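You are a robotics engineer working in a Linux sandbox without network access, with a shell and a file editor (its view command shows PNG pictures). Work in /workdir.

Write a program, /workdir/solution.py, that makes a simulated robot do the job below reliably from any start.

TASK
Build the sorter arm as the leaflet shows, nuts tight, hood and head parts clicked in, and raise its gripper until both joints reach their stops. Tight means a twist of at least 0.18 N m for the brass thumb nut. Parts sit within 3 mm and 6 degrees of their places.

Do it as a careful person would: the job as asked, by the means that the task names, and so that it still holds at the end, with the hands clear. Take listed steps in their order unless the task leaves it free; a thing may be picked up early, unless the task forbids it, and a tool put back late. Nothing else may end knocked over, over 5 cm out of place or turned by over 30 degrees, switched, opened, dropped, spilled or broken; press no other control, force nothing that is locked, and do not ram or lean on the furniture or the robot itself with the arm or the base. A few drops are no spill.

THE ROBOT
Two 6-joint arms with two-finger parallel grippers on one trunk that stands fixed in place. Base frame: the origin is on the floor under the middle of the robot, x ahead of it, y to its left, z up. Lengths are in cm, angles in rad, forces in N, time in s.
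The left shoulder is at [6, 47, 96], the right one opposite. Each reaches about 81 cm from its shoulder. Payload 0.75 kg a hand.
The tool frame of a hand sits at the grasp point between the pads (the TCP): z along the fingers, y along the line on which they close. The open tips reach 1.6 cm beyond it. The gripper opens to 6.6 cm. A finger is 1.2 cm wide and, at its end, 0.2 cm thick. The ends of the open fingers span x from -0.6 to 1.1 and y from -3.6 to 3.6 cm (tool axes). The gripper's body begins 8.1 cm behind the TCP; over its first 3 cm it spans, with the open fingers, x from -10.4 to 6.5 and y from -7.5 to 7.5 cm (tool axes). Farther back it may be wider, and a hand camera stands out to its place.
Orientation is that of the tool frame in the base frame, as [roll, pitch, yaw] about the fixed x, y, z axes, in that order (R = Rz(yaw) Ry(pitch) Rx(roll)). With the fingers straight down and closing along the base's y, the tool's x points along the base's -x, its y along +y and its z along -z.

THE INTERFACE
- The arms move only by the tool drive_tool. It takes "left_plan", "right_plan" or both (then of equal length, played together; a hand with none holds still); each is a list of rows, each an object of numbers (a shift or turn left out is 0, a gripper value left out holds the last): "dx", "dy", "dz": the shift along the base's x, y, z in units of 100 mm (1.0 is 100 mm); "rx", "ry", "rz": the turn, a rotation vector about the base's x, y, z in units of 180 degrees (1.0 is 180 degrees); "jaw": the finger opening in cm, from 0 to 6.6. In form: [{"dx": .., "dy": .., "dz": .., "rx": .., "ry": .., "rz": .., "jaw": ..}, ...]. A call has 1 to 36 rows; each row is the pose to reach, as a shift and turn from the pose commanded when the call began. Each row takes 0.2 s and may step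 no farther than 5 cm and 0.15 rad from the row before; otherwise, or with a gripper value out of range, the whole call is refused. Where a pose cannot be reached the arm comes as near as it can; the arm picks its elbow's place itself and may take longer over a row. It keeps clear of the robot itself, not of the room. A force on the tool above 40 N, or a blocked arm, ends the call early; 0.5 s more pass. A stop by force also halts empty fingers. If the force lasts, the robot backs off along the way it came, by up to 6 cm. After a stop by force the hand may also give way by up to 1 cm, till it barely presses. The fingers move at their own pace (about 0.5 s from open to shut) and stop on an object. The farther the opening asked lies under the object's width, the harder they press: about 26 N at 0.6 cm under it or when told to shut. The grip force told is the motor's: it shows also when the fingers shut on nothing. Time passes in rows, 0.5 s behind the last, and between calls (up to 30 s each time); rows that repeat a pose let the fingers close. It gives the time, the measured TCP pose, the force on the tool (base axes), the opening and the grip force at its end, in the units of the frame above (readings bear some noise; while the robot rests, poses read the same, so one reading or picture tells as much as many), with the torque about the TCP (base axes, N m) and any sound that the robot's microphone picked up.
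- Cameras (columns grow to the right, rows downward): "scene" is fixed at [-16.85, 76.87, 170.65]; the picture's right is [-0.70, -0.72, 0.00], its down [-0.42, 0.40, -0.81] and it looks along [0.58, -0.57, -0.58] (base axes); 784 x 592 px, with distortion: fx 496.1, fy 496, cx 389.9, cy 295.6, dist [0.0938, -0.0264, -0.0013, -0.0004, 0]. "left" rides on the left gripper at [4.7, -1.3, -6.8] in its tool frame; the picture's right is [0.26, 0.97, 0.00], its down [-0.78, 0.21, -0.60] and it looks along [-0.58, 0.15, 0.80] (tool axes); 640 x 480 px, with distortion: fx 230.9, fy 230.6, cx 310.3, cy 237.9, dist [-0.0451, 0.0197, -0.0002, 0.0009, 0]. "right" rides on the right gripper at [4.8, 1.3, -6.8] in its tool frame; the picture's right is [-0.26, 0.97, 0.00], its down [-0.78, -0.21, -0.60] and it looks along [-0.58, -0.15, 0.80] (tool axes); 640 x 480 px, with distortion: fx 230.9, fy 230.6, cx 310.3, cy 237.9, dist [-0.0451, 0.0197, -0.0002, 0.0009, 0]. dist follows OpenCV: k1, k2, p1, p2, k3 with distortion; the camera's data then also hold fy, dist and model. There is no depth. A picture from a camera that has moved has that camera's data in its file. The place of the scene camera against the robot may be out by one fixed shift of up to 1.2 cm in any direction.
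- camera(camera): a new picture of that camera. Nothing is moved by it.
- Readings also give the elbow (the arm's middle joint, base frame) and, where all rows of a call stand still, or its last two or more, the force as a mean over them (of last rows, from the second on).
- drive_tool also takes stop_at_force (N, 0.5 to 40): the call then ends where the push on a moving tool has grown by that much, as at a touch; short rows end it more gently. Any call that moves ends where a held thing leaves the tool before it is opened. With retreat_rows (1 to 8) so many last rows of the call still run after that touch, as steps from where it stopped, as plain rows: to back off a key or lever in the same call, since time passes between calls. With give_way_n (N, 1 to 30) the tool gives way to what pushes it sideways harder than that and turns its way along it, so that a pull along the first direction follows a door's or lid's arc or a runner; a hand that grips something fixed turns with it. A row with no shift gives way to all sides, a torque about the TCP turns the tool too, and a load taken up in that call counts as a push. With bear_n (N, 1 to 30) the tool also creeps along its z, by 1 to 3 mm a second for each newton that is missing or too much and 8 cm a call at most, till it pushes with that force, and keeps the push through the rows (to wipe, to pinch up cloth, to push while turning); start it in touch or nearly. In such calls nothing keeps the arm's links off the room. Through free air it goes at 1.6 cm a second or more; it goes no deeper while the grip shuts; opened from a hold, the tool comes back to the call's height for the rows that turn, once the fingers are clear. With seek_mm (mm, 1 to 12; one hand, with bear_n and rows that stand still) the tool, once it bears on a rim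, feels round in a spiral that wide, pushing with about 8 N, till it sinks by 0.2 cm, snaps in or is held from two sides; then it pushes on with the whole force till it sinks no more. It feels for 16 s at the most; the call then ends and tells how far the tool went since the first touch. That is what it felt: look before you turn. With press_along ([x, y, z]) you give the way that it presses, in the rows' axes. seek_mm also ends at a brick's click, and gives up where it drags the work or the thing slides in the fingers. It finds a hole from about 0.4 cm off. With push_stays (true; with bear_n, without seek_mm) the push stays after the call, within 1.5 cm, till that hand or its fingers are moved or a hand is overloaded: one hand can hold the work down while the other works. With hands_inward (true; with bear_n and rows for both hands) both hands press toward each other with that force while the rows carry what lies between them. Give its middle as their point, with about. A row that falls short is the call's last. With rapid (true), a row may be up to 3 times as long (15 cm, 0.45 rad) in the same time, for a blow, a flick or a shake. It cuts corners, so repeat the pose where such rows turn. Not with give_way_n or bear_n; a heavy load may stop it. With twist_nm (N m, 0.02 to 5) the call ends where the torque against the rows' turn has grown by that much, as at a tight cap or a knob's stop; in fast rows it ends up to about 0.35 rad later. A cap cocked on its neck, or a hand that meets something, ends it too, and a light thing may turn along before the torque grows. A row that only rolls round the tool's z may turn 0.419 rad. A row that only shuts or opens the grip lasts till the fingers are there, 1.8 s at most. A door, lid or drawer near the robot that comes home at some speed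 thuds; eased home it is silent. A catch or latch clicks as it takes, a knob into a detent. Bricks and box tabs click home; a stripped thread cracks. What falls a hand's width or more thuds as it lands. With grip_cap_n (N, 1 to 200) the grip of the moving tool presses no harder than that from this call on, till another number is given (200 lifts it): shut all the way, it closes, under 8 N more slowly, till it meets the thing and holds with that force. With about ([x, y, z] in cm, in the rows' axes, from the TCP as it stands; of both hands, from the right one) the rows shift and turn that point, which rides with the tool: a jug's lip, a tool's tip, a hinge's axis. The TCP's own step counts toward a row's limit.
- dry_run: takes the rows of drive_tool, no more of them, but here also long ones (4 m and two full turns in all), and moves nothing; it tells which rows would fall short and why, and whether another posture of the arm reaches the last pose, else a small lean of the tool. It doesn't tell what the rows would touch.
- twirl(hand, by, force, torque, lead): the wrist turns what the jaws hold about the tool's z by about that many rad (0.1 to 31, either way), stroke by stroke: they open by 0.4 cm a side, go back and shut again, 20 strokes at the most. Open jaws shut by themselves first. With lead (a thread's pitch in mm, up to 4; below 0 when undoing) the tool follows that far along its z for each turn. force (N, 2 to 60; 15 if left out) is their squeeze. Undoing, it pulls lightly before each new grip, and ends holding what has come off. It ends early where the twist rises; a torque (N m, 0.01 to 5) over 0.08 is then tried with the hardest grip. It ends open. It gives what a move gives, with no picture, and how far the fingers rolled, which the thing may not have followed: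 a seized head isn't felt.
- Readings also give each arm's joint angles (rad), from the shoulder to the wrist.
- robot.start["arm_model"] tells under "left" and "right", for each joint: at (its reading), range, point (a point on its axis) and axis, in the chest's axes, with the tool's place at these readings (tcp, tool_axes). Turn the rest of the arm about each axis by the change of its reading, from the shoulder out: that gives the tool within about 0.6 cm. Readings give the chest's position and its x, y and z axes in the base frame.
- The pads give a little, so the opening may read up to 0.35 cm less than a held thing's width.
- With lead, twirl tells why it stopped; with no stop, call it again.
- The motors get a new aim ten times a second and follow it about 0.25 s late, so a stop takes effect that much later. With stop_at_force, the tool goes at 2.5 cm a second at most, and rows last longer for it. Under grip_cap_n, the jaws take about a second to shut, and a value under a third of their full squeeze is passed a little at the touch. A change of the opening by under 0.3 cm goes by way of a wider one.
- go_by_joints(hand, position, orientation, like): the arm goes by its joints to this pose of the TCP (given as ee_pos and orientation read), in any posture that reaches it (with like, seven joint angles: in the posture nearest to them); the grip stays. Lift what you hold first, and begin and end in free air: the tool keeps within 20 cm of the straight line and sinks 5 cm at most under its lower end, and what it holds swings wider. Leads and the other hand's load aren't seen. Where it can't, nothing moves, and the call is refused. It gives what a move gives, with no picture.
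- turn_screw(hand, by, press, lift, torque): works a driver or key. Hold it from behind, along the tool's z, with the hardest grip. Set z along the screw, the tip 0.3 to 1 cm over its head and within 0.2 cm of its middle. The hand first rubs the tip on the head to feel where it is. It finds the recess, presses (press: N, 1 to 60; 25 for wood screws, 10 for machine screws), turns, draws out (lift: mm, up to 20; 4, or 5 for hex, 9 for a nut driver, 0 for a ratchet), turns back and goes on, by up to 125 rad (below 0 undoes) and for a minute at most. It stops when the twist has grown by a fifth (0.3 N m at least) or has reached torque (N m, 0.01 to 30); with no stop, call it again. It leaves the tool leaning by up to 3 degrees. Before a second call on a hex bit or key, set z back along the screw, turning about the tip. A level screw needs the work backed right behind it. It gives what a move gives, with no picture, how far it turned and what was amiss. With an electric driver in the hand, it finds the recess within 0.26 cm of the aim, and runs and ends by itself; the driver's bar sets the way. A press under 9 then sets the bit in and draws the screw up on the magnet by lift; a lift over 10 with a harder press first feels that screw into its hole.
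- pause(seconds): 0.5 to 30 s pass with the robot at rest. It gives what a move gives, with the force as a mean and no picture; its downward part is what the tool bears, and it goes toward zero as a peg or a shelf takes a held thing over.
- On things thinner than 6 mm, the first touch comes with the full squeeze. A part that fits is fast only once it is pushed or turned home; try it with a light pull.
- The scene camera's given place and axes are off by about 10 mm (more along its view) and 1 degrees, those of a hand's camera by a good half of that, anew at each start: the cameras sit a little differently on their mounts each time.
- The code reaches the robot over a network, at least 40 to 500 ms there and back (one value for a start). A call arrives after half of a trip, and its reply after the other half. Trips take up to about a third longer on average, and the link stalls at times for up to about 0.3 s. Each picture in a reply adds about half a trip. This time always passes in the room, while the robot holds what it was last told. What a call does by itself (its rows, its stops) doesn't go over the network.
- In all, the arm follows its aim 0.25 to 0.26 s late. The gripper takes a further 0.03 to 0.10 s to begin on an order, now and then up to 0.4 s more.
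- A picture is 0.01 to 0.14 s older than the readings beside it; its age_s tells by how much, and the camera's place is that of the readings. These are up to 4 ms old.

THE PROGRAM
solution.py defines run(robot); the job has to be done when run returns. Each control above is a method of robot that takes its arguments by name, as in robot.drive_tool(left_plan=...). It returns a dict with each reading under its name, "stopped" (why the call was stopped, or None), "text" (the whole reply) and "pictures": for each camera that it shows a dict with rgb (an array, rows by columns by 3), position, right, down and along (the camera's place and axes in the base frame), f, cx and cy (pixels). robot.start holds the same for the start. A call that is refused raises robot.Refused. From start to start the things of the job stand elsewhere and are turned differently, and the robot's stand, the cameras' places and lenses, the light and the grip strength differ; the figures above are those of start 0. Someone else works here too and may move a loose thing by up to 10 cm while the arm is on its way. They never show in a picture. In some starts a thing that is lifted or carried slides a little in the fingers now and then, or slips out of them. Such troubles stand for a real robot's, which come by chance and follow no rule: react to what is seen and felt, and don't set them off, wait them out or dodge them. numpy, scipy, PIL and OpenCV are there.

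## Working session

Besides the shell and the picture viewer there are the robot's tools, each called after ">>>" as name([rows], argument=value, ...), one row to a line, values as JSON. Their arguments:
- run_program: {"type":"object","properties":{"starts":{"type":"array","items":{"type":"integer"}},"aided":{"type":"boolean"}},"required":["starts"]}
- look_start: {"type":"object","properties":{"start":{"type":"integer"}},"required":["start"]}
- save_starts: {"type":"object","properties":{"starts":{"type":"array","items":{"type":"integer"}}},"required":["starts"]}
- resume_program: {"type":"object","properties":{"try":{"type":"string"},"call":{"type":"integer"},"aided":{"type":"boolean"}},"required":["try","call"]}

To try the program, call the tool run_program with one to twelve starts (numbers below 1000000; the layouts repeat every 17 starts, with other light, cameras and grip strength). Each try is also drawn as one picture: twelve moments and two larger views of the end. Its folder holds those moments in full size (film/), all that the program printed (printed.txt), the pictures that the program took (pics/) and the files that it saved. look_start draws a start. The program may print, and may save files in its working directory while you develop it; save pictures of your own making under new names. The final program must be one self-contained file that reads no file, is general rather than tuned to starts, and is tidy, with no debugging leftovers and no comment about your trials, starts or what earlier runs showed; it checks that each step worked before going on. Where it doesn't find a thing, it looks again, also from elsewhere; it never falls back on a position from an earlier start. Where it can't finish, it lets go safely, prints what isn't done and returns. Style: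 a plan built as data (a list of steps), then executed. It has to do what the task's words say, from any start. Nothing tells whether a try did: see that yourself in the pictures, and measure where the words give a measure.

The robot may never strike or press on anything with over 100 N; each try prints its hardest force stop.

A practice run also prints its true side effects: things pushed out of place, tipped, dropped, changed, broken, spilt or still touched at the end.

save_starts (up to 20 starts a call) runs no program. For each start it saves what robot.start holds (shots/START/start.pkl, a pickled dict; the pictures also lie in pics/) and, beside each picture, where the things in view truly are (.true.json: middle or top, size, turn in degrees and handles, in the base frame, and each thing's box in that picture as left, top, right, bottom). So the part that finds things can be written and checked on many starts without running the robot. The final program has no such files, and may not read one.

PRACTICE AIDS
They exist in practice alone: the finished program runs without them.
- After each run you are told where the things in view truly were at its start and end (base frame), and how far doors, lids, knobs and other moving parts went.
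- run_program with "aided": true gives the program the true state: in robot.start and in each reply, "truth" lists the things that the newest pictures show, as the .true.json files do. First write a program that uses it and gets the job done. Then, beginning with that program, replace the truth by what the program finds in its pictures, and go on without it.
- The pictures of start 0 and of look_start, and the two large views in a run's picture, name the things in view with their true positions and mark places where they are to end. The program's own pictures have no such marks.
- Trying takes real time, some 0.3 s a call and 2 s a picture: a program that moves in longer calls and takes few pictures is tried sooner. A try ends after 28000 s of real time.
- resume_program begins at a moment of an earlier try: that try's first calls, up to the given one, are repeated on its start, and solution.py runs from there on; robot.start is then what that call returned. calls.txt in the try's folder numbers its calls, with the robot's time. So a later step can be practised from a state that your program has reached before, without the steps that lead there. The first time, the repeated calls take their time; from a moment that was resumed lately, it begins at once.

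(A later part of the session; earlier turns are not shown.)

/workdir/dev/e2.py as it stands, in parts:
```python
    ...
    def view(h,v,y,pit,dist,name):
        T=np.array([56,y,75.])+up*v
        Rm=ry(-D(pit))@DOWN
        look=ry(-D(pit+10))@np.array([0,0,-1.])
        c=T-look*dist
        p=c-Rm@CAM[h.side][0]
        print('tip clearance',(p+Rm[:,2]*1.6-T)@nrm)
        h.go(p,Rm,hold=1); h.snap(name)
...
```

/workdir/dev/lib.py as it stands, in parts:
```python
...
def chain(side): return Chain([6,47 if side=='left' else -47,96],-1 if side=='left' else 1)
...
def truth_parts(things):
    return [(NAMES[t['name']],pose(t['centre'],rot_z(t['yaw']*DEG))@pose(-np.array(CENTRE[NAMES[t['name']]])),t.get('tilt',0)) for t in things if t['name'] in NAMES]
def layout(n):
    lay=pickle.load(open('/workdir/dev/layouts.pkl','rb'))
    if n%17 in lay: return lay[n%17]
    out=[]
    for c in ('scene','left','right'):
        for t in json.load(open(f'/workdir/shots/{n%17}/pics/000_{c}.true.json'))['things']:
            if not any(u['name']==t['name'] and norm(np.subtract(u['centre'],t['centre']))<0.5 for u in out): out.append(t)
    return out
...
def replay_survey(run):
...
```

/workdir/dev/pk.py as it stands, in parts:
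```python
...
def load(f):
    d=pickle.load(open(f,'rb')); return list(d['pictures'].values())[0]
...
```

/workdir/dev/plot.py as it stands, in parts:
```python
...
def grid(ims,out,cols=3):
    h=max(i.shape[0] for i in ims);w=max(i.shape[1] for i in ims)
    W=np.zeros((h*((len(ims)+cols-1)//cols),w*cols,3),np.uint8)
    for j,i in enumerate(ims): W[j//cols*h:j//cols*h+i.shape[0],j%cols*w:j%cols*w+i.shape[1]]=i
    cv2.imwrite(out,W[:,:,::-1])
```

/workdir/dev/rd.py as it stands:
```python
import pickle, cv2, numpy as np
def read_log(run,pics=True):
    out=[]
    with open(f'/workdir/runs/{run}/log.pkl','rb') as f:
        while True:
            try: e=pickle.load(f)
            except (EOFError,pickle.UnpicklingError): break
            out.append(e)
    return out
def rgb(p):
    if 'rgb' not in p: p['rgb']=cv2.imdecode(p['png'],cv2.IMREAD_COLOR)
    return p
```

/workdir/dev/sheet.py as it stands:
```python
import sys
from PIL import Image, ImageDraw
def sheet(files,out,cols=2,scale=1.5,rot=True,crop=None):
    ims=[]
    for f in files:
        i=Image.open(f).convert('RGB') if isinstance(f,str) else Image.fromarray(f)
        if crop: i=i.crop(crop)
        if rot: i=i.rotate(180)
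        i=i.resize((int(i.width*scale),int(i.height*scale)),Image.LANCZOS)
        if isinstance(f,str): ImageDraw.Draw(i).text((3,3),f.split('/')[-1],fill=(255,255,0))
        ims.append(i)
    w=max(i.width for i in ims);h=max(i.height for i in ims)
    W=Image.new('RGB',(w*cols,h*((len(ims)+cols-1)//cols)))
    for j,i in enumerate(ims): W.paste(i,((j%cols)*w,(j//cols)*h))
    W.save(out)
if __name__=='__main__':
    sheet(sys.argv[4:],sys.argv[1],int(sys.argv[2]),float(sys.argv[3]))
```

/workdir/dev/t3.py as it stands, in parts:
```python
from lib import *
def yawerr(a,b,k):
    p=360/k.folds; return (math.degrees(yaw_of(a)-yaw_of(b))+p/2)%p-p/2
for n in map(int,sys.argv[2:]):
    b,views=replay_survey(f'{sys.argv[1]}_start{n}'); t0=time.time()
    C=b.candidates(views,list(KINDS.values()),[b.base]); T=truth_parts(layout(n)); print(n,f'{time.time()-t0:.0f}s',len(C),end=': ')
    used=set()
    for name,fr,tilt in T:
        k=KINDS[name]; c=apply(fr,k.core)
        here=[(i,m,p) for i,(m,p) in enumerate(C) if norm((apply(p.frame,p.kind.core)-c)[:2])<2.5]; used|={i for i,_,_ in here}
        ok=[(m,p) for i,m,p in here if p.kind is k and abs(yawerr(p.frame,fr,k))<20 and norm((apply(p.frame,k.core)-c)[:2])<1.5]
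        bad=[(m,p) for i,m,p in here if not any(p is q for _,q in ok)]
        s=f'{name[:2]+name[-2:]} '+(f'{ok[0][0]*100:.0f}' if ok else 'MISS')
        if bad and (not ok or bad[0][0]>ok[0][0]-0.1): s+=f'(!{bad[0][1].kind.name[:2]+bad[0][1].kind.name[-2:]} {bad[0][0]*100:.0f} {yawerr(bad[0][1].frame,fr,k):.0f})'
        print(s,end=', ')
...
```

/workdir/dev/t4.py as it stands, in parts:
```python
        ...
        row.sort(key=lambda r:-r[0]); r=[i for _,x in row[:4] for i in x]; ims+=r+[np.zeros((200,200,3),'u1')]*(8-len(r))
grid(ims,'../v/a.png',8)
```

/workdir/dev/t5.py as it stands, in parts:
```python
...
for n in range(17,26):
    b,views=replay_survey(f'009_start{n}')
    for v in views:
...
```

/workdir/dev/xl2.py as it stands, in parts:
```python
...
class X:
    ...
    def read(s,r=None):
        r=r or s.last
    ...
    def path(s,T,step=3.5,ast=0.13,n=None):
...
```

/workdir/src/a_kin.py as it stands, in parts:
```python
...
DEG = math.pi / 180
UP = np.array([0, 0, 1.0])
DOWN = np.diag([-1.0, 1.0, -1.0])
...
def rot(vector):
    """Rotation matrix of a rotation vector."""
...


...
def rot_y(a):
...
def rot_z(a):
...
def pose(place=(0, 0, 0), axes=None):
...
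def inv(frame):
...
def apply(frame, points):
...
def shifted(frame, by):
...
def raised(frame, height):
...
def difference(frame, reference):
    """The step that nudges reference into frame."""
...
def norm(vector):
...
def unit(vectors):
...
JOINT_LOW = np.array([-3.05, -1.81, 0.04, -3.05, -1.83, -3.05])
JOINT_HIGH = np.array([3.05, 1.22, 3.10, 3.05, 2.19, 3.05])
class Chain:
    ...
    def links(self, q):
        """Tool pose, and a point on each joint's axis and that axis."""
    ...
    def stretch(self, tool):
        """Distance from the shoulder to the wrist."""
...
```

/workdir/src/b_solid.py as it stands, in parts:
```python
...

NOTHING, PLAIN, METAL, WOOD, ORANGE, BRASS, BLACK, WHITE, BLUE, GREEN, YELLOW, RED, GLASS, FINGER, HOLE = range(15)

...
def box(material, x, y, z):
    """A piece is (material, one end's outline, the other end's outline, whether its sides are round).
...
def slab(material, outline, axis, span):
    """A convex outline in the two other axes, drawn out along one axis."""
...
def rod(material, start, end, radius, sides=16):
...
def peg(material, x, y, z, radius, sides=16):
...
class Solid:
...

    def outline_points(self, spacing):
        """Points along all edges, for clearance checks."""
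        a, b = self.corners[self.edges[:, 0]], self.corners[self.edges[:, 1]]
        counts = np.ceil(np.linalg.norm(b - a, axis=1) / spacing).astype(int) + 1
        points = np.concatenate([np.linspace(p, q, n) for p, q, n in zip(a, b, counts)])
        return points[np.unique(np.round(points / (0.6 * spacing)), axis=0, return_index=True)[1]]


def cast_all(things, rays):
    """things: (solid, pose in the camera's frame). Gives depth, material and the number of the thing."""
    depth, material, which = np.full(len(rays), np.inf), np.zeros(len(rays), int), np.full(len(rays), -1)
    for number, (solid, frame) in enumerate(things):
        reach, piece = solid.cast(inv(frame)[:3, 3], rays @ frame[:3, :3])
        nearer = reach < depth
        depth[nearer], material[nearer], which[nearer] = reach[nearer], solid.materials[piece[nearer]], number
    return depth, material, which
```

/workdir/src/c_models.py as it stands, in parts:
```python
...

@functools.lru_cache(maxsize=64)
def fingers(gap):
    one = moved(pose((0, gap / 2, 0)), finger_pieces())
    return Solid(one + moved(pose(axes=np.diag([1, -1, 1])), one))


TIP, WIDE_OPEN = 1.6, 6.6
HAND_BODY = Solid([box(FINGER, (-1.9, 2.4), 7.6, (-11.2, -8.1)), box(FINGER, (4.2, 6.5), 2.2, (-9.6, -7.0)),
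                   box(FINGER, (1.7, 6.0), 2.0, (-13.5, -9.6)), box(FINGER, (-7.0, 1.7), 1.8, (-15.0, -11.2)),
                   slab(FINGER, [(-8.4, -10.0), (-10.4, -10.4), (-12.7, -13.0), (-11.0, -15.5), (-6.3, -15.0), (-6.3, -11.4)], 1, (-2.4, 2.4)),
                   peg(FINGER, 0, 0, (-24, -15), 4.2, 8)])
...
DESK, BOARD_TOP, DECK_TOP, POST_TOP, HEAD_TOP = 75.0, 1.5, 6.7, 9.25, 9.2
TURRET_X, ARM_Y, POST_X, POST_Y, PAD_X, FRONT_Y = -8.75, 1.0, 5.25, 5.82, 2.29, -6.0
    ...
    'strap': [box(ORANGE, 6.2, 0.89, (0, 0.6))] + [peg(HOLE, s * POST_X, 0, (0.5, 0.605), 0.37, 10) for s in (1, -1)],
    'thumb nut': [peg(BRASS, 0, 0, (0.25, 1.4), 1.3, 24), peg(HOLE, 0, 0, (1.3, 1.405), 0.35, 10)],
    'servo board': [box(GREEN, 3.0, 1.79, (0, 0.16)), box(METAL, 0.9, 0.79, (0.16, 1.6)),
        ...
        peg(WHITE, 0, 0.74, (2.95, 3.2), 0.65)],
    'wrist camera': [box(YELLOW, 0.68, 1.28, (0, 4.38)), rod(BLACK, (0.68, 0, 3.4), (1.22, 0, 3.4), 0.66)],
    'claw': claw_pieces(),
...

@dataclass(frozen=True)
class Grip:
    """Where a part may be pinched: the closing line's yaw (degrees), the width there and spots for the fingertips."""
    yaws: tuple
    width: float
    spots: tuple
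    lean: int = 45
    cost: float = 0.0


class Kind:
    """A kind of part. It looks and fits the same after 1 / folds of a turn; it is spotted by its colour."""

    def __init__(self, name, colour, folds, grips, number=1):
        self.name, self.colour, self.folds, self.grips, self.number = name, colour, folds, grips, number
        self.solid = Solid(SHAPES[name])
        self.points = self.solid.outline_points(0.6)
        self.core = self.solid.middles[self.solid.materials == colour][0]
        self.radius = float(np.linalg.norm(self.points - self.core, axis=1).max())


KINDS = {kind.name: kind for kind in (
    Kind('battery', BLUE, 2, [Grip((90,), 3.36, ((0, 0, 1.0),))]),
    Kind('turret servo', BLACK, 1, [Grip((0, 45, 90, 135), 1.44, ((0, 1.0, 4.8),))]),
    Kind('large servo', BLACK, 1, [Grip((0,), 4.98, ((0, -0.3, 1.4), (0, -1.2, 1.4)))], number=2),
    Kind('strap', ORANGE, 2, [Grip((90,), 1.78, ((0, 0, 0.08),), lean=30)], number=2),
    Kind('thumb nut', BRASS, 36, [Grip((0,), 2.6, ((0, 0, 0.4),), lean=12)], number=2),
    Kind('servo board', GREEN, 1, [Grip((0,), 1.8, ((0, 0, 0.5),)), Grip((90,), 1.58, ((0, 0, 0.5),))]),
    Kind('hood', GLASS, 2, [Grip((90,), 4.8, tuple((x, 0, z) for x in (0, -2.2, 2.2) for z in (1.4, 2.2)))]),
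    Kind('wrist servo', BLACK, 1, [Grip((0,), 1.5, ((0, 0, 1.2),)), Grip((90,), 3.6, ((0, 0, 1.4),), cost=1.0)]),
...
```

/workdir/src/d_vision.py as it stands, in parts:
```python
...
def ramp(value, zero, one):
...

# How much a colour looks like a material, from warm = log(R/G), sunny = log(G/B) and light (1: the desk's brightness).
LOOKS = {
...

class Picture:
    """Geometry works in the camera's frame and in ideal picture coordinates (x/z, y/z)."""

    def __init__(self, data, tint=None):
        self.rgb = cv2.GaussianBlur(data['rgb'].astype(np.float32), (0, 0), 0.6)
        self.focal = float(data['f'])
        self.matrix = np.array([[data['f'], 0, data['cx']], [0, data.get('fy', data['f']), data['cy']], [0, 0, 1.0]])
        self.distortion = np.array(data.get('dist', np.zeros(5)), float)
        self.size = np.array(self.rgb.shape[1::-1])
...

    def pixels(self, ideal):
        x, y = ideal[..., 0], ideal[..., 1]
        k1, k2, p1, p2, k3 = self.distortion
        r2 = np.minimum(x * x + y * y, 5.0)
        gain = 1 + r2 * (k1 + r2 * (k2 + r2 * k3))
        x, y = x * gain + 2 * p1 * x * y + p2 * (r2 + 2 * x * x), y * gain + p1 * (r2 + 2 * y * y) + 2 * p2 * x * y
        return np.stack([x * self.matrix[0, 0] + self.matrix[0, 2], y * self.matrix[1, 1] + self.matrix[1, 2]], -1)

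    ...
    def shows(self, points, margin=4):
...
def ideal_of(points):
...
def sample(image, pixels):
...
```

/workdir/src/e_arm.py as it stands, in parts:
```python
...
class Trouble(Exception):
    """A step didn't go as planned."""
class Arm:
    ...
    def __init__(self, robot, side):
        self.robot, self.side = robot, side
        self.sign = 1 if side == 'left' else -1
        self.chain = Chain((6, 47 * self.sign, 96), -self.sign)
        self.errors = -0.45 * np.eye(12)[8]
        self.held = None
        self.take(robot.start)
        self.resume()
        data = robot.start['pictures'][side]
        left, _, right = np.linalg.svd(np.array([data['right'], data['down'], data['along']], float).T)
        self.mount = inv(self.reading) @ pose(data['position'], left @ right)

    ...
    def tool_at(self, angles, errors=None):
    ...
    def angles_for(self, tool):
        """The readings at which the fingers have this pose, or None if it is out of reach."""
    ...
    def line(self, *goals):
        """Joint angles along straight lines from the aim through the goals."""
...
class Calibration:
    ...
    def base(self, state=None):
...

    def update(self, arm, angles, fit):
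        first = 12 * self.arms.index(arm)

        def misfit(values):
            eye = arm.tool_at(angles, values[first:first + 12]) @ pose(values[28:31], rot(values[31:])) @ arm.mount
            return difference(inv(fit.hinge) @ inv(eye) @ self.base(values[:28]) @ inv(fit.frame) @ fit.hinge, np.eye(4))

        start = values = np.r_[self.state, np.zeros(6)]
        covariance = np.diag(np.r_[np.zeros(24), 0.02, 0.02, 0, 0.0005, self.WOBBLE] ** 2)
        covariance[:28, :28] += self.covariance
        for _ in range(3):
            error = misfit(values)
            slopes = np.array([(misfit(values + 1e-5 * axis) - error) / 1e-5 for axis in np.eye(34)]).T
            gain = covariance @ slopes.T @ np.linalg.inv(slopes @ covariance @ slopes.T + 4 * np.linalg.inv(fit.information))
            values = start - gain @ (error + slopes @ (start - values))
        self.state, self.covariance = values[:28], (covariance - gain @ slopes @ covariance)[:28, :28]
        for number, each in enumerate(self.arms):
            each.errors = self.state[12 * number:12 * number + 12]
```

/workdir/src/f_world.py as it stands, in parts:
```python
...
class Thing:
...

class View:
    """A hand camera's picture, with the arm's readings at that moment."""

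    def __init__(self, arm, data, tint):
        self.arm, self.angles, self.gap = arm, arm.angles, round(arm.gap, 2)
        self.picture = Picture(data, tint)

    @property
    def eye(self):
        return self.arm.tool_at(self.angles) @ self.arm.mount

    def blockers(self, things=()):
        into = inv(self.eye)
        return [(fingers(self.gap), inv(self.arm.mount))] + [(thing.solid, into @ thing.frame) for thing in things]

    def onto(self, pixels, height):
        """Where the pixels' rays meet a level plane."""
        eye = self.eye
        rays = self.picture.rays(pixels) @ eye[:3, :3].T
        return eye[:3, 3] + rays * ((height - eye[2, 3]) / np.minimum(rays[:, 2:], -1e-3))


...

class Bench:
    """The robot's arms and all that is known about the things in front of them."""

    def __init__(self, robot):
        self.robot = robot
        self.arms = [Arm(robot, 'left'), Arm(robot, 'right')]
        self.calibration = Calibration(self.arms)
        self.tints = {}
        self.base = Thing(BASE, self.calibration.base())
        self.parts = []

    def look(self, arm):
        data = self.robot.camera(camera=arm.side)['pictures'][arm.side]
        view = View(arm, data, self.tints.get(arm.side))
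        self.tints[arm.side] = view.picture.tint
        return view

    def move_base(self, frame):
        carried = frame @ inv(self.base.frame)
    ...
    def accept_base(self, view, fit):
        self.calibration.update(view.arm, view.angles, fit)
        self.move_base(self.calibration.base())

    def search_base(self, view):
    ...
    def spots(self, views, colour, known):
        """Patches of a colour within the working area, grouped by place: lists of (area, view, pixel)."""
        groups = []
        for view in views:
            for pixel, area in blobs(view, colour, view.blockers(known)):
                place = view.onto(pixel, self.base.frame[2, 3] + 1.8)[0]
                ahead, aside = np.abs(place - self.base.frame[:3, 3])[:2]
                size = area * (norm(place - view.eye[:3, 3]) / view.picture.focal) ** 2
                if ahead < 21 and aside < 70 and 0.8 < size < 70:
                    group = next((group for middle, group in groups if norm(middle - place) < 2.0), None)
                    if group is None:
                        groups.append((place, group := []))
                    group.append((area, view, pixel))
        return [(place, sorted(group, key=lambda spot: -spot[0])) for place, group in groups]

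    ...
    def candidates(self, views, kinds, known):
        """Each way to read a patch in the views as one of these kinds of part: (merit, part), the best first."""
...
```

```bash
cd /workdir && python - <<'E'
p='src/b_solid.py'; s=open(p).read()
s=s.replace("NOTHING, PLAIN, METAL, WOOD, ORANGE, BRASS, BLACK, WHITE, BLUE, GREEN, YELLOW, RED, GLASS, FINGER, HOLE = range(15)","NOTHING, PLAIN, METAL, WOOD, ORANGE, BRASS, BLACK, WHITE, BLUE, GREEN, YELLOW, RED, GLASS, FINGER, HOLE, KNURL = range(16)")
open(p,'w').write(s)
p='src/c_models.py'; s=open(p).read()
s=s.replace("""[peg(BRASS, 0, 0, (0.25, 1.4), 1.3, 24), peg(HOLE, 0, 0, (1.3, 1.405), 0.35, 10)]""","""[peg(BRASS, 0, 0, (1.3, 1.405), 1.29, 24), peg(KNURL, 0, 0, (0.3, 1.4), 1.3, 24), peg(HOLE, 0, 0, (1.3, 1.41), 0.35, 10)]""")
s=s.replace("rod(BLACK, (0.68, 0, 3.4), (1.22, 0, 3.4), 0.66)","rod(HOLE, (0.68, 0, 3.4), (1.22, 0, 3.4), 0.66)")
open(p,'w').write(s)
p='src/d_vision.py'; s=open(p).read()
a=s.index("# How much a colour"); b=s.index("class Picture")
s=s[:a]+'''def darkness(light):
    return ramp(np.log(light + 0.03), 0.2, -2.0)


def golden(warm, sunny):
    return ramp(sunny, 0.20, 0.90) * ramp(warm, 0.58, 0.38) * ramp(warm, -0.45, -0.20)


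# How much a colour looks like a material, from warm = log(R/G), sunny = log(G/B) and light (the desk: 0, 0, 1).
LOOKS = {
    ORANGE: lambda warm, sunny, light: ramp(warm, 0.17, 0.68) * ramp(sunny, 0.15, 0.55),
    BRASS: lambda warm, sunny, light: golden(warm, sunny) * ramp(light, 0.1, 0.6),
    KNURL: lambda warm, sunny, light: 0.5 * golden(warm, sunny) + 0.8 * darkness(light),
    YELLOW: lambda warm, sunny, light: golden(warm, sunny) * ramp(light, 0.1, 0.4),
    RED: lambda warm, sunny, light: ramp(warm, 0.35, 0.80) * ramp(sunny, 0.90, 0.50),
    BLUE: lambda warm, sunny, light: ramp(sunny, -0.25, -0.65) * ramp(warm, 0.0, -0.20),
    GREEN: lambda warm, sunny, light: ramp(warm, -0.20, -0.65) * ramp(sunny, -0.15, 0.15),
    BLACK: lambda warm, sunny, light: ramp(np.log(light + 0.03), -0.35, -2.0) * ramp(np.hypot(warm, sunny), 1.05, 0.7),
    HOLE: lambda warm, sunny, light: 1.3 * darkness(light),
    WHITE: lambda warm, sunny, light: ramp(light, 0.40, 0.75) * ramp(np.hypot(warm, sunny), 0.45, 0.25),
    GLASS: lambda warm, sunny, light: ramp(warm, -0.03, -0.10) * ramp(light, 0.2, 0.3) * ramp(np.hypot(warm, sunny), 0.75, 0.55),
}


'''+s[b:]
open(p,'w').write(s)
E
cd dev; python t3.py 009 17 18 19 20 21 22 23 24 25
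```

```text
17 18s 109: lavo 77, stap 82, lavo 81, stap 80, tuvo 76, serd 67, bary 89, thut 66, thut 89, hood 94, wrvo 67, wrra 87, claw 81, FALSE [('large servo', 0.54, [65.0, -4.0]), ('strap', 0.43, [59.0, 54.0]), ('battery', 0.36, [48.0, -19.0])]
18 16s 105: lavo 88, stap 75, lavo 87, stap 77, tuvo 69, serd 69, bary 91, thut 91, thut 67, hood 95, wrvo 75, wrra 84, claw 79, FALSE [('strap', 0.46, [60.0, 42.0]), ('strap', 0.46, [60.0, 48.0]), ('claw', 0.43, [67.0, -11.0])]
19 12s 79: lavo 89, stap 76, lavo 89, stap 64, tuvo 58(!tuvo 48 177), serd 67, bary 76, thut 75, thut 73, hood 91, wrvo 47, wrra 78(!wrra 79 -178), claw 74, FALSE [('strap', 0.51, [50.0, 37.0]), ('claw', 0.4, [61.0, -18.0]), ('claw', 0.35, [61.0, -19.0])]
20 15s 90: lavo 79, stap 76, lavo 88, stap 77, tuvo 73, serd 53, bary 90, thut 63, thut 85, hood 94, wrvo 47, wrra 83, claw 73, FALSE [('claw', 0.39, [61.0, -11.0]), ('strap', 0.39, [53.0, 42.0]), ('claw', 0.39, [61.0, -11.0])]
21 19s 100: lavo 84, stap 81, lavo 84, stap 81, tuvo 78, serd 74, bary 85, thut 91, thut 81, hood 78, wrvo 68, wrra 71, claw 76, FALSE [('claw', 0.45, [56.0, -11.0]), ('claw', 0.31, [45.0, 51.0]), ('large servo', 0.3, [56.0, -9.0])]
22 18s 104: lavo 81, stap 78, lavo 88, stap 83, tuvo 78, serd 69, bary 85, thut 84, thut 66, hood 96, wrvo 70, wrra 79, claw 76, FALSE [('claw', 0.46, [66.0, -16.0]), ('wrist servo', 0.32, [54.0, 46.0]), ('hood', 0.3, [70.0, 68.0])]
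23 16s 85: lavo 85, stap 75, lavo 82, stap 78, tuvo 77, serd 59, bary 91, thut 67, thut 85, hood 94, wrvo 76, wrra 84, claw 75, FALSE [('claw', 0.4, [56.0, -6.0]), ('claw', 0.36, [56.0, -5.0]), ('wrist servo', 0.35, [34.0, 32.0])]
24 18s 114: lavo 83, stap 82, lavo 85, stap 80, tuvo 76, serd 63, bary 89, thut 92, thut 88, hood 90, wrvo 70, wrra 65(!wrra 60 173), claw 75, FALSE [('claw', 0.42, [56.0, -11.0]), ('claw', 0.39, [55.0, -8.0]), ('claw', 0.38, [55.0, -8.0])]
25 19s 110: lavo 83, stap 79, lavo 79, stap 81, tuvo 78, serd 74, bary 90, thut 68, thut 81, hood 93, wrvo 74, wrra 86, claw 65, FALSE [('hood', 0.52, [68.0, -9.0]), ('claw', 0.43, [60.0, -4.0]), ('claw', 0.43, [61.0, -6.0])]
```

```bash
cd /workdir && python - <<'E'
p='src/b_solid.py'; s=open(p).read()
s=s.replace('''    def outline_points(self, spacing):
        """Points along all edges, for clearance checks."""
        a, b''','''    @functools.cached_property
    def points(self):
        """Points along all edges, for clearance checks."""
        spacing = 0.6
        a, b''')
s=s.replace('''def cast_all(''','''def gap_between(solid, frame, other, within):
    """The clearance (at most within) between a solid at that pose in the other's frame, and the other."""
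    corners = apply(frame, solid.corners)
    if (corners.min(0) > other.high + within).any() or (corners.max(0) < other.low - within).any():
        return within
    return min(other.distance(apply(frame, solid.points), within).min(), solid.distance(apply(inv(frame), other.points), within).min())


def cast_all(''')
open(p,'w').write(s)
p='src/c_models.py'; s=open(p).read()
s=s.replace("        self.points = self.solid.outline_points(0.6)\n","").replace("np.linalg.norm(self.points - self.core","np.linalg.norm(self.solid.corners - self.core")
s=s.replace('''TIP, WIDE_OPEN = 1.6, 6.6
''','''@functools.lru_cache(maxsize=64)
def padded_fingers(gap):
    return Solid(fingers(gap).pieces + [box(FINGER, 0.6, (s * gap / 2, s * (gap / 2 + 0.2)), (0, TIP)) for s in (1, -1)])


TIP, WIDE_OPEN = 1.6, 6.6
''')
s+='''

@dataclass(frozen=True)
class Seat:
    """A part's place on the base; entry is the height above it at which the part meets its guide."""
    kind: str
    place: tuple
    entry: float
    yaw: float = 0.0

    @property
    def frame(self):
        return pose(self.place, rot_z(self.yaw * DEG))


BATTERY_BAY = Seat('battery', (11.76, FRONT_Y, BOARD_TOP), 0.81)
TURRET_POCKET = Seat('turret servo', (-15.35, 0, BOARD_TOP), 1.9)
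CRADLES = [Seat('large servo', (TURRET_X, ARM_Y + s * 5.25, DECK_TOP), 1.22, 90 + s * 90) for s in (1, -1)]
STRAP_POSTS = [Seat('strap', (TURRET_X, ARM_Y + s * POST_Y, POST_TOP), 1.25) for s in (1, -1)]
STUDS = [Seat('thumb nut', (TURRET_X - POST_X, ARM_Y + s * POST_Y, POST_TOP + 0.6), 0.65) for s in (1, -1)]
BOARD_PINS = Seat('servo board', (PAD_X, FRONT_Y, 2.4), 0.47)
HOOD_PAD = Seat('hood', (PAD_X, FRONT_Y, BOARD_TOP), 2.5)
HEAD_POCKETS = [Seat(kind, (x, ARM_Y, HEAD_TOP), 0.68) for kind, x in (('wrist servo', 10.6), ('wrist camera', 13.21), ('claw', 16.23))]
'''
open(p,'w').write(s)
E
cat > src/g_plan.py <<'E'


# ---------------------------------------------------------------- choosing grasps and ways

BACKDROP = Solid([slab(PLAIN, [(18, 0), (40, 0), (40, 28), (35, 28)], 1, (-24, 24))])
HOVER = 2.0


@dataclass(frozen=True, eq=False)
class Grasp:
    """The tool's pose in the part's frame."""
    tool: np.ndarray
    width: float
    cost: float

    @property
    def wide(self):
        return min(self.width + 1.3, WIDE_OPEN)

    @property
    def loose(self):
        return min(self.width + 0.6, WIDE_OPEN)


@functools.lru_cache(maxsize=None)
def grasps_of(kind):
    """Each grip with the hand leaning about its closing line. A lean with the camera on top gives the better view."""
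    grasps = []
    for grip in kind.grips:
        leans = [lean for lean in (0, 3, 6, 10, 15, 20, 25, 30, 35, 40, 45) if lean <= grip.lean]
        for yaw, flip, spot, lean in itertools.product(grip.yaws, (-90, 90), grip.spots, leans + [-a for a in leans[1:]]):
            axes = rot_z((yaw + flip) * DEG) @ DOWN @ rot_y(lean * DEG)
            tip = spot + 0.3 * axes[:, 2] * (1, 1, 0) + UP * abs(axes[2, 0]) * (0.6 if lean > 0 else 1.0)
            cost = grip.cost + 0.1 * grip.spots.index(spot) + abs(lean) / (60 if lean > 0 else 30) + (lean / 45) ** 2
            grasps.append(Grasp(pose(tip - TIP * axes[:, 2], axes), grip.width, cost))
    return sorted(grasps, key=lambda grasp: grasp.cost)


def clearance(solid, frame, things, within=2.5):
    return min([within] + [gap_between(solid, inv(thing.frame) @ frame, thing.solid, within) for thing in things])


class Room:
    """The obstacles, apart from one part that is being handled."""

    def __init__(self, bench, but=None):
        self.desk = bench.base.frame[2, 3]
        self.things = [bench.base, Thing(BACKDROP, pose(bench.base.frame[:3, 3]))] + [part for part in bench.parts if part is not but]

    def finger_room(self, tool, gap):
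        return clearance(padded_fingers(gap), tool, self.things)

    def body_room(self, arm, angles):
        tool, joints = arm.tool_at(angles), arm.chain.links(angles)[1]
        forearm = np.linspace(joints[2], joints[3], 16)
        return min(clearance(HAND_BODY, tool, self.things), apply(tool, HAND_BODY.corners)[:, 2].min() - self.desk - 2,
                   *(thing.solid.distance(apply(inv(thing.frame), forearm), 7).min() - 4 for thing in self.things))

    def cost(self, arm, tool, gap, rise, finger_margin):
        """How awkward it is to come down on that pose from rise above it (infinite: it can't be done)."""
        tools = [raised(tool, height) for height in (0, rise / 2, rise)]
        postures = [arm.angles_for(each) for each in tools]
        if any(angles is None for angles in postures):
            return math.inf
        body = finger = math.inf
        for each, angles in zip(tools, postures):
            body = min(body, self.body_room(arm, angles))
            finger = min(finger, self.finger_room(each, gap)) if body > 0.4 else 0
            if body < 0.4 or finger < finger_margin:
                return math.inf
        limits = np.minimum(postures[0] - JOINT_LOW, JOINT_HIGH - postures[0])[[3, 4, 5]].min()
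        return float(2 * ramp(body, 1.6, 0.4) + ramp(finger, finger_margin + 0.3, finger_margin)
                     + ramp(arm.chain.stretch(tool), 57.5, 60.2) + 2 * ramp(limits, 0.25, 0))

    def way_is_free(self, arm, path, gap, margin):
        for first, second in zip(path, path[1:]):
            step = difference(arm.tool_at(second), arm.tool_at(first))
            count = int((norm(step[:3]) + 15 * np.abs(second - first).max()) / 2.5) + 1
            for angles in np.linspace(first, second, count + 1)[1:]:
                tool = arm.tool_at(angles)
                spare = min(self.body_room(arm, angles), self.finger_room(tool, gap), apply(tool, (0, 0, TIP))[2] - self.desk - 1.5)
                if arm.held:
                    frame = tool @ arm.in_hand
                    lowest = apply(frame, arm.held.solid.corners)[:, 2].min()
                    spare = min(spare, clearance(arm.held.solid, frame, self.things), lowest - self.desk - 1)
                ends = min(norm(tool[:3, 3] - arm.tool_at(end)[:3, 3]) for end in (path[0], path[-1]))
                if spare < min(margin, 0.35 * ends):
                    return False
        return True

    def way(self, arm, goal):
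        """Joint angles that lead to the goal: straight there, or by way of points above both ends."""
        start, gap = arm.aim, round(arm.gap, 1)
        for margin in (2.0, 1.2, 0.6):
            if self.way_is_free(arm, [start, goal], gap, margin):
                return [goal]
            for height, back in ((8, 0), (14, 0), (8, 8), (19, 0), (14, 8), (24, 0), (24, 8), (30, 4)):
                vias = [aloft(arm, arm.tool_at(end), self.desk + height, back) for end in (start, goal)]
                if all(via is not None for via in vias) and self.way_is_free(arm, [start, *vias, goal], gap, margin):
                    return [*vias, goal]
        raise Trouble(f'no free way for the {arm.side} arm')


def aloft(arm, tool, height, back=0.0):
    """Joint angles for the tool at that height or higher, drawn toward the shoulder by back or as far as its reach asks."""
    tool = raised(tool, max(0.0, height - tool[2, 3]))
    inward = unit((arm.chain.shoulder - tool[:3, 3]) * (1, 1, 0))
    for distance in np.arange(back, 40, 0.5):
        angles = arm.angles_for(shifted(tool, distance * inward))
        if angles is not None:
            return angles
    return None


def turns_of(kind, frame):
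    """The poses in which the part is the same as in this one."""
    return [frame @ pose(axes=rot_z(2 * math.pi * k / kind.folds)) for k in range(kind.folds)]


def seat_options(bench, room, kind, seat, arms):
    """(cost, arm, grasp) for each way to put a part into its seat, the best first."""
    frame = bench.base.frame @ seat.frame
    options = [(grasp.cost + room.cost(arm, frame @ grasp.tool, grasp.loose, seat.entry + HOVER, 0.05), arm, grasp)
               for arm in arms for grasp in grasps_of(kind)]
    return sorted((option for option in options if option[0] < math.inf), key=lambda option: option[0])
E
cd dev && cat > t6.py <<'E'
from lib import *
class Fake:
    def __init__(s,start): s.start=start
def bench_of(n):
    b=Bench(Fake(pickle.load(open(f'/workdir/shots/{n}/start.pkl','rb')))); T=layout(n)
    t=[t for t in T if t['name']=='sorter arm base'][0]; b.base.frame=pose([*t['centre'][:2],75],rot_z(t['yaw']*DEG))
    b.parts=[Thing(KINDS[k].solid,f,KINDS[k]) for k,f,_ in truth_parts(T)]
    return b
SEATS=[BATTERY_BAY,TURRET_POCKET,*CRADLES,*STRAP_POSTS,*STUDS,BOARD_PINS,HOOD_PAD,*HEAD_POCKETS]
def describe(g):
    z=g.tool[:3,2]; x=g.tool[:3,0]; return f'{math.degrees(math.atan2(x[1],x[0])):.0f}/{math.degrees(math.asin(x[2])):.0f}'
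if __name__=='__main__':
  for n in map(int,sys.argv[1:]):
    b=bench_of(n); b.parts=[]; t0=time.time(); print(n,b.base.frame[:2,3],end=' ')
    for seat in SEATS:
        k=KINDS[seat.kind]; o=seat_options(b,Room(b),k,seat,b.arms)
        print(seat.kind[:2]+seat.kind[-2:],*[next((f'{a.side[0]}{describe(g)}={c:.1f}' for c,a,g in o if a is arm),'-') for arm in b.arms],end=' | ')
        b.parts.append(Thing(k.solid,b.base.frame@seat.frame,k,True))
    print(f'{time.time()-t0:.0f}s')
E
python t6.py 0 1 5 2 3 8 6 15 16
```

```text
0 [51.5 11. ] bary - r180/10=2.0 | tuvo l135/0=0.0 - | lavo l-90/0=1.3 - | lavo l-90/0=0.6 - | stap l-0/15=1.1 - | stap l-0/0=0.8 - | thut l90/3=0.1 - | thut l90/0=0.0 - | serd l90/20=0.7 - | hood - - | wrvo l90/40=2.1 r90/40=2.3 | wrra - r180/35=1.2 | claw - r180/25=1.3 | 2s
1 [51.5  6.1] bary - r-0/-3=1.5 | tuvo l135/0=0.0 - | lavo l-90/10=3.3 - | lavo l-90/0=0.6 - | stap l-0/25=1.6 - | stap l-0/0=0.8 - | thut l90/10=0.2 - | thut l90/0=0.0 - | serd l90/20=0.7 r90/35=1.3 | hood - - | wrvo - r180/25=1.9 | wrra - r180/20=0.7 | claw - r180/15=0.9 | 2s
5 [51.5  1. ] bary - r-0/-3=1.5 | tuvo l135/0=0.0 - | lavo - - | lavo l-90/0=0.6 - | stap l-0/30=2.3 - | stap l-0/0=0.8 - | thut l90/10=0.8 - | thut l90/0=0.0 - | serd l90/25=0.7 r90/20=0.7 | hood - - | wrvo - r180/15=1.4 | wrra - r180/10=0.2 | claw - r180/0=0.6 | 2s
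2 [43.3 -3.5] bary - r-0/-3=1.5 | tuvo l135/0=0.0 - | lavo l-90/10=3.2 - | lavo l-90/0=0.6 r90/25=1.5 | stap l-0/15=1.3 - | stap l-0/0=0.8 r-0/-10=2.0 | thut l90/3=0.1 - | thut l90/0=0.0 - | serd l90/25=0.7 r90/20=0.7 | hood - - | wrvo - r-0/-3=1.1 | wrra - r180/0=0.0 | claw - r180/0=0.6 | 2s
3 [46.5  6.1] bary - r-0/-3=1.5 | tuvo l135/0=0.0 - | lavo l-90/0=0.7 - | lavo l-90/0=0.6 - | stap l-0/3=0.8 - | stap l-0/0=0.8 - | thut l90/0=0.0 - | thut l90/0=0.0 - | serd l90/20=0.7 r90/25=0.7 | hood - - | wrvo l90/40=2.6 r180/10=1.4 | wrra - r180/6=0.1 | claw - r180/0=0.6 | 2s
8 [46.5 11. ] bary l-0/0=2.1 r-0/-3=1.5 | tuvo l135/0=0.0 - | lavo l-90/0=0.6 - | lavo l-90/0=0.6 - | stap l-0/0=0.8 - | stap l-0/0=0.8 - | thut l90/0=0.0 - | thut l90/0=0.0 - | serd l90/20=0.7 r90/40=2.2 | hood - - | wrvo l90/40=2.1 r180/25=1.7 | wrra - r180/20=0.5 | claw - r180/10=0.8 | 2s
6 [41.5 11.1] bary l-0/-3=1.5 r-0/-3=1.5 | tuvo l135/0=0.0 - | lavo l-90/0=0.6 - | lavo l-90/0=0.6 - | stap l-0/0=0.8 - | stap l-0/0=0.8 - | thut l90/0=0.0 - | thut l90/0=0.0 - | serd l90/20=0.7 r90/25=1.5 | hood - - | wrvo l90/40=2.1 r180/15=1.4 | wrra l180/-10=1.1 r180/6=0.1 | claw l180/-20=2.1 r180/0=0.6 | 2s
15 [35.4  5.2] bary l-0/-3=1.5 - | tuvo l-90/30=1.2 r135/0=0.0 | lavo l-90/0=0.6 r-90/0=0.6 | lavo l-90/10=3.3 r-90/0=0.6 | stap l-0/0=0.8 r180/0=0.8 | stap l-0/-10=1.9 r-0/0=0.8 | thut l-90/10=0.4 r90/0=0.0 | thut - r90/0=0.0 | serd l90/20=1.4 - | hood - - | wrvo l-0/-3=1.1 - | wrra l180/0=0.0 - | claw l180/0=0.6 - | 2s
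16 [36.5  6.1] bary l-0/0=1.8 r-0/-3=1.5 | tuvo l135/0=0.0 - | lavo l-90/0=0.6 - | lavo l-90/0=0.6 - | stap l-0/0=0.8 - | stap l-0/0=0.8 - | thut l90/0=0.0 - | thut l90/0=0.0 - | serd l90/20=0.7 r90/20=0.7 | hood - - | wrvo l90/40=2.1 r-0/-3=1.1 | wrra l180/-15=2.2 r180/0=0.0 | claw l180/-25=3.2 r180/0=0.6 | 2s
```

```bash
cd /workdir/dev && cat > t7.py <<'E'
from t6 import *
def explore(n,seat,spots,yaws,cants,gap,prior,arms=(0,1),top=8,rise=None):
    b=bench_of(n); b.parts=[Thing(KINDS[s.kind].solid,b.base.frame@s.frame,KINDS[s.kind],True) for s in prior]; R=Room(b); out=[]
    for cant in cants:
      res=[]
      for yaw,spot,lean in itertools.product(yaws,spots,range(-45,46,5)):
        axes=rot_z(yaw*DEG)@DOWN@rot_y(lean*DEG); tip=spot+0.3*axes[:,2]*(1,1,0)+UP*abs(axes[2,0])*(0.6 if lean>0 else 1.0)
        G=pose(tip-TIP*axes[:,2],axes); F=b.base.frame@seat.frame@pose(axes=rot(np.array(cant)*DEG))
        for a in [b.arms[i] for i in arms]:
            m=[]
            for h in np.linspace(0,rise or seat.entry+1.5,4):
                T=raised(F@G,h); q=a.angles_for(T)
                if q is None: m=None; break
                m.append((R.body_room(a,q),R.finger_room(T,gap)))
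                if m[-1][0]<-0.3: break
            if m: m=np.min(m,0); res.append((min(m[0]*0.5,m[1]),a.side[0],yaw,spot,lean,m,round(a.chain.stretch(F@G),1)))
      res.sort(key=lambda r:-r[0]); print('cant',cant,*[r[1:] for r in res[:top]],sep='\n   ')
if __name__=='__main__':
    explore(3,HOOD_PAD,[(x,0,z) for x in (0,1.5,2.2,2.8) for z in (1.4,2.2)],(0,180),[(0,0,0),(4,0,0),(8,0,0),(12,0,0),(16,0,0)],5.3,SEATS[:9],top=3)
    explore(5,CRADLES[0],[(0,y,1.4) for y in (-0.3,-1.2,-1.7)],(90,-90),[(0,0,0),(0,4,0),(0,7,0),(0,10,0)],5.5,SEATS[:2],arms=(0,),top=3)
E
python t7.py
```

```text
cant
   (0, 0, 0)
   ('r', 180, (2.8, 0, 2.2), -20, array([-0.21, -0.09]), 53.5)
   ('r', 180, (1.5, 0, 2.2), -30, array([-0.1 , -0.13]), 51.9)
   ('r', 180, (2.2, 0, 2.2), -30, array([ 0.36, -0.13]), 51.3)
cant
   (4, 0, 0)
   ('r', 180, (2.8, 0, 2.2), -30, array([0.99, 0.32]), 49.9)
   ('r', 180, (2.2, 0, 2.2), -30, array([0.61, 0.32]), 50.3)
   ('r', 180, (2.8, 0, 2.2), -35, array([0.83, 0.3 ]), 48.7)
cant
   (8, 0, 0)
   ('r', 180, (2.8, 0, 2.2), -30, array([1.2, 0.7]), 48.9)
   ('r', 180, (2.8, 0, 2.2), -35, array([1.02, 0.66]), 47.8)
   ('r', 180, (1.5, 0, 2.2), -35, array([0.97, 0.66]), 48.8)
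cant
   (12, 0, 0)
   ('r', 180, (2.8, 0, 2.2), -30, array([1.45, 1.08]), 48.0)
   ('r', 0, (2.8, 0, 2.2), 30, array([1.44, 0.88]), 48.0)
   ('r', 180, (2.2, 0, 2.2), -30, array([1.32, 1.  ]), 48.4)
cant
   (16, 0, 0)
   ('r', 180, (2.8, 0, 2.2), -25, array([2.1 , 1.04]), 48.3)
   ('r', 180, (2.2, 0, 2.2), -30, array([2.09, 1.04]), 47.5)
   ('r', 180, (2.8, 0, 2.2), -30, array([2.19, 1.04]), 47.1)
cant
   (0, 0, 0)
   ('l', 90, (0, -1.7, 1.4), 20, array([-0.49,  0.15]), 59.8)
   ('l', 90, (0, -0.3, 1.4), 15, array([-0.86, -0.31]), 60.2)
   ('l', -90, (0, -1.7, 1.4), -20, array([-0.86, -0.07]), 59.8)
cant
   (0, 4, 0)
   ('l', 90, (0, -1.7, 1.4), 20, array([-0.2 , -0.01]), 58.9)
   ('l', 90, (0, -0.3, 1.4), 15, array([-0.35, -0.19]), 59.2)
   ('l', 90, (0, -1.2, 1.4), 20, array([-0.54, -0.03]), 58.5)
cant
   (0, 7, 0)
   ('l', 90, (0, -1.2, 1.4), 20, array([-0.05, -0.13]), 57.8)
   ('l', 90, (0, -1.2, 1.4), 15, array([ 0.29, -0.13]), 59.2)
   ('l', 90, (0, -1.7, 1.4), 15, array([ 0.69, -0.13]), 59.6)
cant
   (0, 10, 0)
   ('l', 90, (0, -0.3, 1.4), 10, array([ 0.57, -0.11]), 59.3)
   ('l', 90, (0, -1.2, 1.4), 15, array([ 0.48, -0.11]), 58.5)
   ('l', 90, (0, -1.2, 1.4), 20, array([ 0.19, -0.11]), 57.1)
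```

```bash
cd /workdir && python - <<'E'
p='src/e_arm.py'; s=open(p).read()
s=s.replace('''    def update(self, arm, angles, fit):
        first = 12 * self.arms.index(arm)

        def misfit(values):
            eye = arm.tool_at(angles, values[first:first + 12]) @ pose(values[28:31], rot(values[31:])) @ arm.mount
            return difference(inv(fit.hinge) @ inv(eye) @ self.base(values[:28]) @ inv(fit.frame) @ fit.hinge, np.eye(4))
''','''    def update(self, arm, angles, fit):
        """Takes in a fit of the base; gives the likeliest pose of the base in that camera's frame."""
        first = 12 * self.arms.index(arm)

        def sighted(values):
            eye = arm.tool_at(angles, values[first:first + 12]) @ pose(values[28:31], rot(values[31:])) @ arm.mount
            return inv(eye) @ self.base(values[:28])

        def misfit(values):
            return difference(inv(fit.hinge) @ sighted(values) @ inv(fit.frame) @ fit.hinge, np.eye(4))
''').replace('''            each.errors = self.state[12 * number:12 * number + 12]
''','''            each.errors = self.state[12 * number:12 * number + 12]
        return sighted(values)
''').replace("        self.held = None\n","        self.held = self.in_hand = None\n")
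open(p,'w').write(s)
p='src/f_world.py'; s=open(p).read()
s=s.replace('''        self.calibration.update(view.arm, view.angles, fit)
        self.move_base(self.calibration.base())
''','''        sighted = self.calibration.update(view.arm, view.angles, fit)
        self.move_base(view.eye @ sighted)
''').replace('''        self.tints[arm.side] = view.picture.tint
''','''        self.tints[arm.side] = view.picture.tint
        if arm.held:
            arm.held.frame = arm.tool @ arm.in_hand
''')
s=s.replace("        self.parts = []\n","        self.parts, self.views = [], []\n")
s+='''
    def take_stock(self, views):
        """Adds the parts that the views show and that aren't known yet."""
        def wanted(kind):
            return sum(part.kind is kind for part in self.parts) < kind.number
        kinds = [kind for kind in KINDS.values() if wanted(kind)]
        for merit, part in self.candidates(views, kinds, [self.base] + self.parts):
            if merit > 0.4 and wanted(part.kind) and clearance(part.solid, part.frame, self.parts) > -0.15:
                self.parts.append(part)
'''
s=s.replace('''class View:''','''def clearance(solid, frame, things, within=2.5):
    return min([within] + [gap_between(solid, inv(thing.frame) @ frame, thing.solid, within) for thing in things])


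class View:''')
open(p,'w').write(s)
p='src/g_plan.py'; s=open(p).read()
s=s.replace('''def clearance(solid, frame, things, within=2.5):
    return min([within] + [gap_between(solid, inv(thing.frame) @ frame, thing.solid, within) for thing in things])


''','')
s=s.replace("self.desk = bench.base.frame[2, 3]","self.desk = bench.desk").replace("Thing(BACKDROP, pose(bench.base.frame[:3, 3]))","Thing(BACKDROP, pose(bench.base.frame[:3, 3]))")
a=s.index("def seat_options(")
s=s[:a]+'''def canted(kind, grasp, angle):
    """The part tipped across the closing line, as little raised as keeps its lowest edge on the seat."""
    frame = pose(axes=rot(np.cross(grasp.tool[:3, 1], UP) * angle * DEG))
    return raised(frame, -apply(frame, kind.solid.corners)[:, 2].min()) if angle else frame


@dataclass(frozen=True)
class Landing:
    """A way to put a part into its seat; cant is the part's pose relative to the seat as it is let go."""
    cost: float
    arm: Arm
    grasp: Grasp
    cant: np.ndarray


def landings(bench, room, seat, arms, grasps):
    """The ways to put a part into its seat, the best first; tipped ones only where the hand has no room otherwise."""
    frame, found = bench.base.frame @ seat.frame, []
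    for angles in ((0,), (4, -4), (7, -7), (10, -10)):
        for arm, grasp, angle in itertools.product(arms, grasps, angles):
            cant = canted(KINDS[seat.kind], grasp, angle)
            cost = room.cost(arm, frame @ cant @ grasp.tool, grasp.loose, seat.entry + HOVER, 0.05)
            if cost < math.inf:
                found.append(Landing(grasp.cost + cost + 0.3 * abs(angle), arm, grasp, cant))
        if any(landing.cost < 3.2 for landing in found):
            break
    return sorted(found, key=lambda landing: landing.cost)


def pick_cost(room, arm, kind, frame, grasp):
    """The cost of picking a part up with that grasp, and the part's pose to go by."""
    options = []
    for turn in turns_of(kind, frame):
        tool = turn @ grasp.tool
        angles = arm.angles_for(tool)
        if angles is not None:
            options.append((0.15 * abs(angles[5]) + 0.5 * ramp(arm.chain.stretch(tool), 50, 60), turn))
    best = math.inf, None
    for cost, turn in sorted(options, key=lambda option: option[0]):
        if cost < best[0]:
            best = min(best, (cost + room.cost(arm, turn @ grasp.tool, grasp.wide, PICK_HOVER, 0.15), turn), key=lambda option: option[0])
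    return best


@dataclass(frozen=True)
class Leg:
    """One pick: the arm, the grasp, the part's pose to go by, and where to set it down if it is to be gripped anew."""
    cost: float
    arm: Arm
    grasp: Grasp
    frame: np.ndarray
    rest: np.ndarray = None


def direct_leg(room, part, frame, options):
    best = Leg(math.inf, None, None, None)
    for landing in options:
        if landing.cost < best.cost:
            cost, turn = pick_cost(room, landing.arm, part.kind, frame, landing.grasp)
            best = min(best, Leg(landing.cost + cost, landing.arm, landing.grasp, turn), key=lambda leg: leg.cost)
    return best


def relay_leg(bench, room, part, options, places):
    """The best pick from which the part can be set down at one of the places, to go on to its seat from there."""
    kind = part.kind
    picks = []
    for arm, grasp in itertools.product(bench.arms, grasps_of(kind)):
        if len(picks) < 24 or grasp.cost < min(pick.cost for pick in picks) + 0.5:
            cost, turn = pick_cost(room, arm, kind, part.frame, grasp)
            if cost < math.inf:
                picks.append(Leg(grasp.cost + cost, arm, grasp, turn))
    picks.sort(key=lambda pick: pick.cost)
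    best = Leg(math.inf, None, None, None)
    floor = (picks[0].cost if picks else math.inf) + options[0].cost
    for (price, place), yaw in itertools.product(places, np.arange(0, 360, 20) * DEG):
        rest = pose(place, rot_z(yaw))
        if price + floor < best.cost - 0.3 and lies_well(room, kind, rest):
            onward = price + direct_leg(room, part, rest, options[:6]).cost
            for pick in picks[:8]:
                if onward + pick.cost < best.cost:
                    cost = onward + pick.cost + room.cost(pick.arm, rest @ pick.grasp.tool, pick.grasp.wide, PICK_HOVER, 0.15)
                    best = min(best, Leg(cost, pick.arm, pick.grasp, pick.frame, rest), key=lambda leg: leg.cost)
    return best
'''
s=s.replace("HOVER = 2.0\n","HOVER, PICK_HOVER = 1.5, 4.0\n")
open(p,'w').write(s)
p='src/f_world.py'; s=open(p).read()
s=s.replace('''    def look(self, arm):''','''    @property
    def desk(self):
        return self.calibration.base()[2, 3]

    def look(self, arm):''').replace("self.base.frame[2, 3]","self.desk")
open(p,'w').write(s)
p='src/c_models.py'; s=open(p).read()
s=s.replace("((0, -0.3, 1.4), (0, -1.2, 1.4))","((0, -0.3, 1.4), (0, -1.0, 1.4), (0, -1.6, 1.4))").replace("tuple((x, 0, z) for x in (0, -2.2, 2.2) for z in (1.4, 2.2))","tuple((x, 0, 2.0) for x in (0, -2.0, 2.0, -2.7, 2.7))")
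open(p,'w').write(s)
E
cd dev; sed -i 's/o=seat_options(b,Room(b),k,seat,b.arms)/o=[(l.cost,l.arm,l.grasp,l.cant) for l in landings(b,Room(b),seat,b.arms,grasps_of(k))]/; s/={c:.1f}. for c,a,g in o/c{tilt_of(ca)\/DEG:.0f}x{g.tool[0,3]:.1f}={c:.1f}'"'"' for c,a,g,ca in o/' t6.py; python t6.py 0 1 5 15 16 | tr '|' '\n' | grep -E "hood|lavo|^[0-9]" | tr '\n' '|'
```

```text
0 [51.5 11. ] bary - r180/10c0x0.2=2.0 | lavo l-90/0c0x0.0=1.3 - | lavo l-90/0c0x0.0=0.6 - | hood l-0/-15c10x2.3=5.9 r-0/-30c4x3.4=4.5 |1 [51.5  6.1] bary - r-0/-3c0x0.1=1.5 | lavo l-90/6c4x0.0=3.2 - | lavo l-90/0c0x0.0=0.6 - | hood - r-0/-30c4x3.4=4.5 |5 [51.5  1. ] bary - r-0/-3c0x0.1=1.5 | lavo l-90/15c7x0.0=5.7 - | lavo l-90/0c0x0.0=0.6 - | hood - r-0/-30c4x3.4=4.5 |15 [35.4  5.2] bary l-0/-3c0x0.1=1.5 - | lavo l-90/0c0x0.0=0.6 r-90/0c0x0.0=0.6 | lavo l-90/10c0x0.0=3.5 r-90/0c0x0.0=0.6 | hood l-0/-30c4x3.4=4.5 - |16 [36.5  6.1] bary l-0/0c0x0.0=1.8 r-0/-3c0x0.1=1.5 | lavo l-90/0c0x0.0=0.6 - | lavo l-90/0c0x0.0=0.6 - | hood l-0/-20c7x3.1=5.3 r-0/-30c4x3.4=4.5 |
```

```bash
cd /workdir && python - <<'E'
p='src/f_world.py'; s=open(p).read()
s=s.replace('''class Bench:''','''class BareDesk:
    """A map of how far each point of the desk is from anything that doesn't look like bare desk."""

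    CELL = 0.4

    def __init__(self, bench):
        self.corner = bench.base.frame[:2, 3] - (22, 64)
        columns, rows = np.meshgrid(np.arange(100), np.arange(320))
        points = np.c_[np.c_[columns.ravel(), rows.ravel()] * self.CELL + self.corner, np.full(columns.size, bench.desk)]
        votes, counts = np.zeros(len(points)), np.zeros(len(points))
        for view in bench.views:
            seen = apply(inv(view.eye), points)
            chosen = np.flatnonzero(view.picture.shows(seen) & (np.linalg.norm(seen, axis=1) < 50))
            depth = cast_all(view.blockers([bench.base] + bench.parts), unit(seen[chosen]))[0]
            chosen = chosen[np.isinf(depth)]
            if len(chosen):
                pixels = view.picture.pixels(ideal_of(seen[chosen]))[:, None]
                votes[chosen] += sample(view.picture.bare, pixels)[:, 0]
                counts[chosen] += 1
        bare = (votes > 0.55 * counts).reshape(columns.shape).astype(np.uint8)
        self.room = cv2.distanceTransform(np.pad(bare, 1), cv2.DIST_L2, 5)[1:-1, 1:-1] * self.CELL

    def room_at(self, points):
        return sample(self.room, ((np.asarray(points)[:, :2] - self.corner) / self.CELL)[:, None])[:, 0]


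class Bench:''')
open(p,'w').write(s)
p='src/d_vision.py'; s=open(p).read()
s=s.replace('''    def pixels(self, ideal):''','''    @functools.cached_property
    def bare(self):
        """1 where the picture shows a light, even surface of the desk's colour."""
        warm, sunny, light = self.colours
        shade = cv2.GaussianBlur(np.log(light + 0.03), (0, 0), 1.0)
        slope = np.hypot(cv2.Sobel(shade, cv2.CV_32F, 1, 0), cv2.Sobel(shade, cv2.CV_32F, 0, 1)) / 8
        return ((light > 0.45) & (np.hypot(warm, sunny) < 0.16) & (slope < 0.035)).astype(np.float32)

    def pixels(self, ideal):''')
open(p,'w').write(s)
E
cd dev; cat > t8.py <<'E'
from lib import *
ims=[]
for n in range(17,26):
    b,views=replay_survey(f'009_start{n}'); b.views=views
    b.parts=[Thing(KINDS[k].solid,f,KINDS[k]) for k,f,_ in truth_parts(layout(n))]
    t=time.time(); m=BareDesk(b); r=m.room
    im=cv2.applyColorMap(np.clip(r*60,0,255).astype('u1'),cv2.COLORMAP_VIRIDIS)[:,:,::-1].copy(); im[r==0]=0
    ims.append(cv2.resize(im.transpose(1,0,2)[::-1,::-1],None,fx=2,fy=2,interpolation=cv2.INTER_NEAREST))
print(time.time()-t); grid(ims,'../v/a.png',3)
E
python t8.py
```

```text
0.16339850425720215
```

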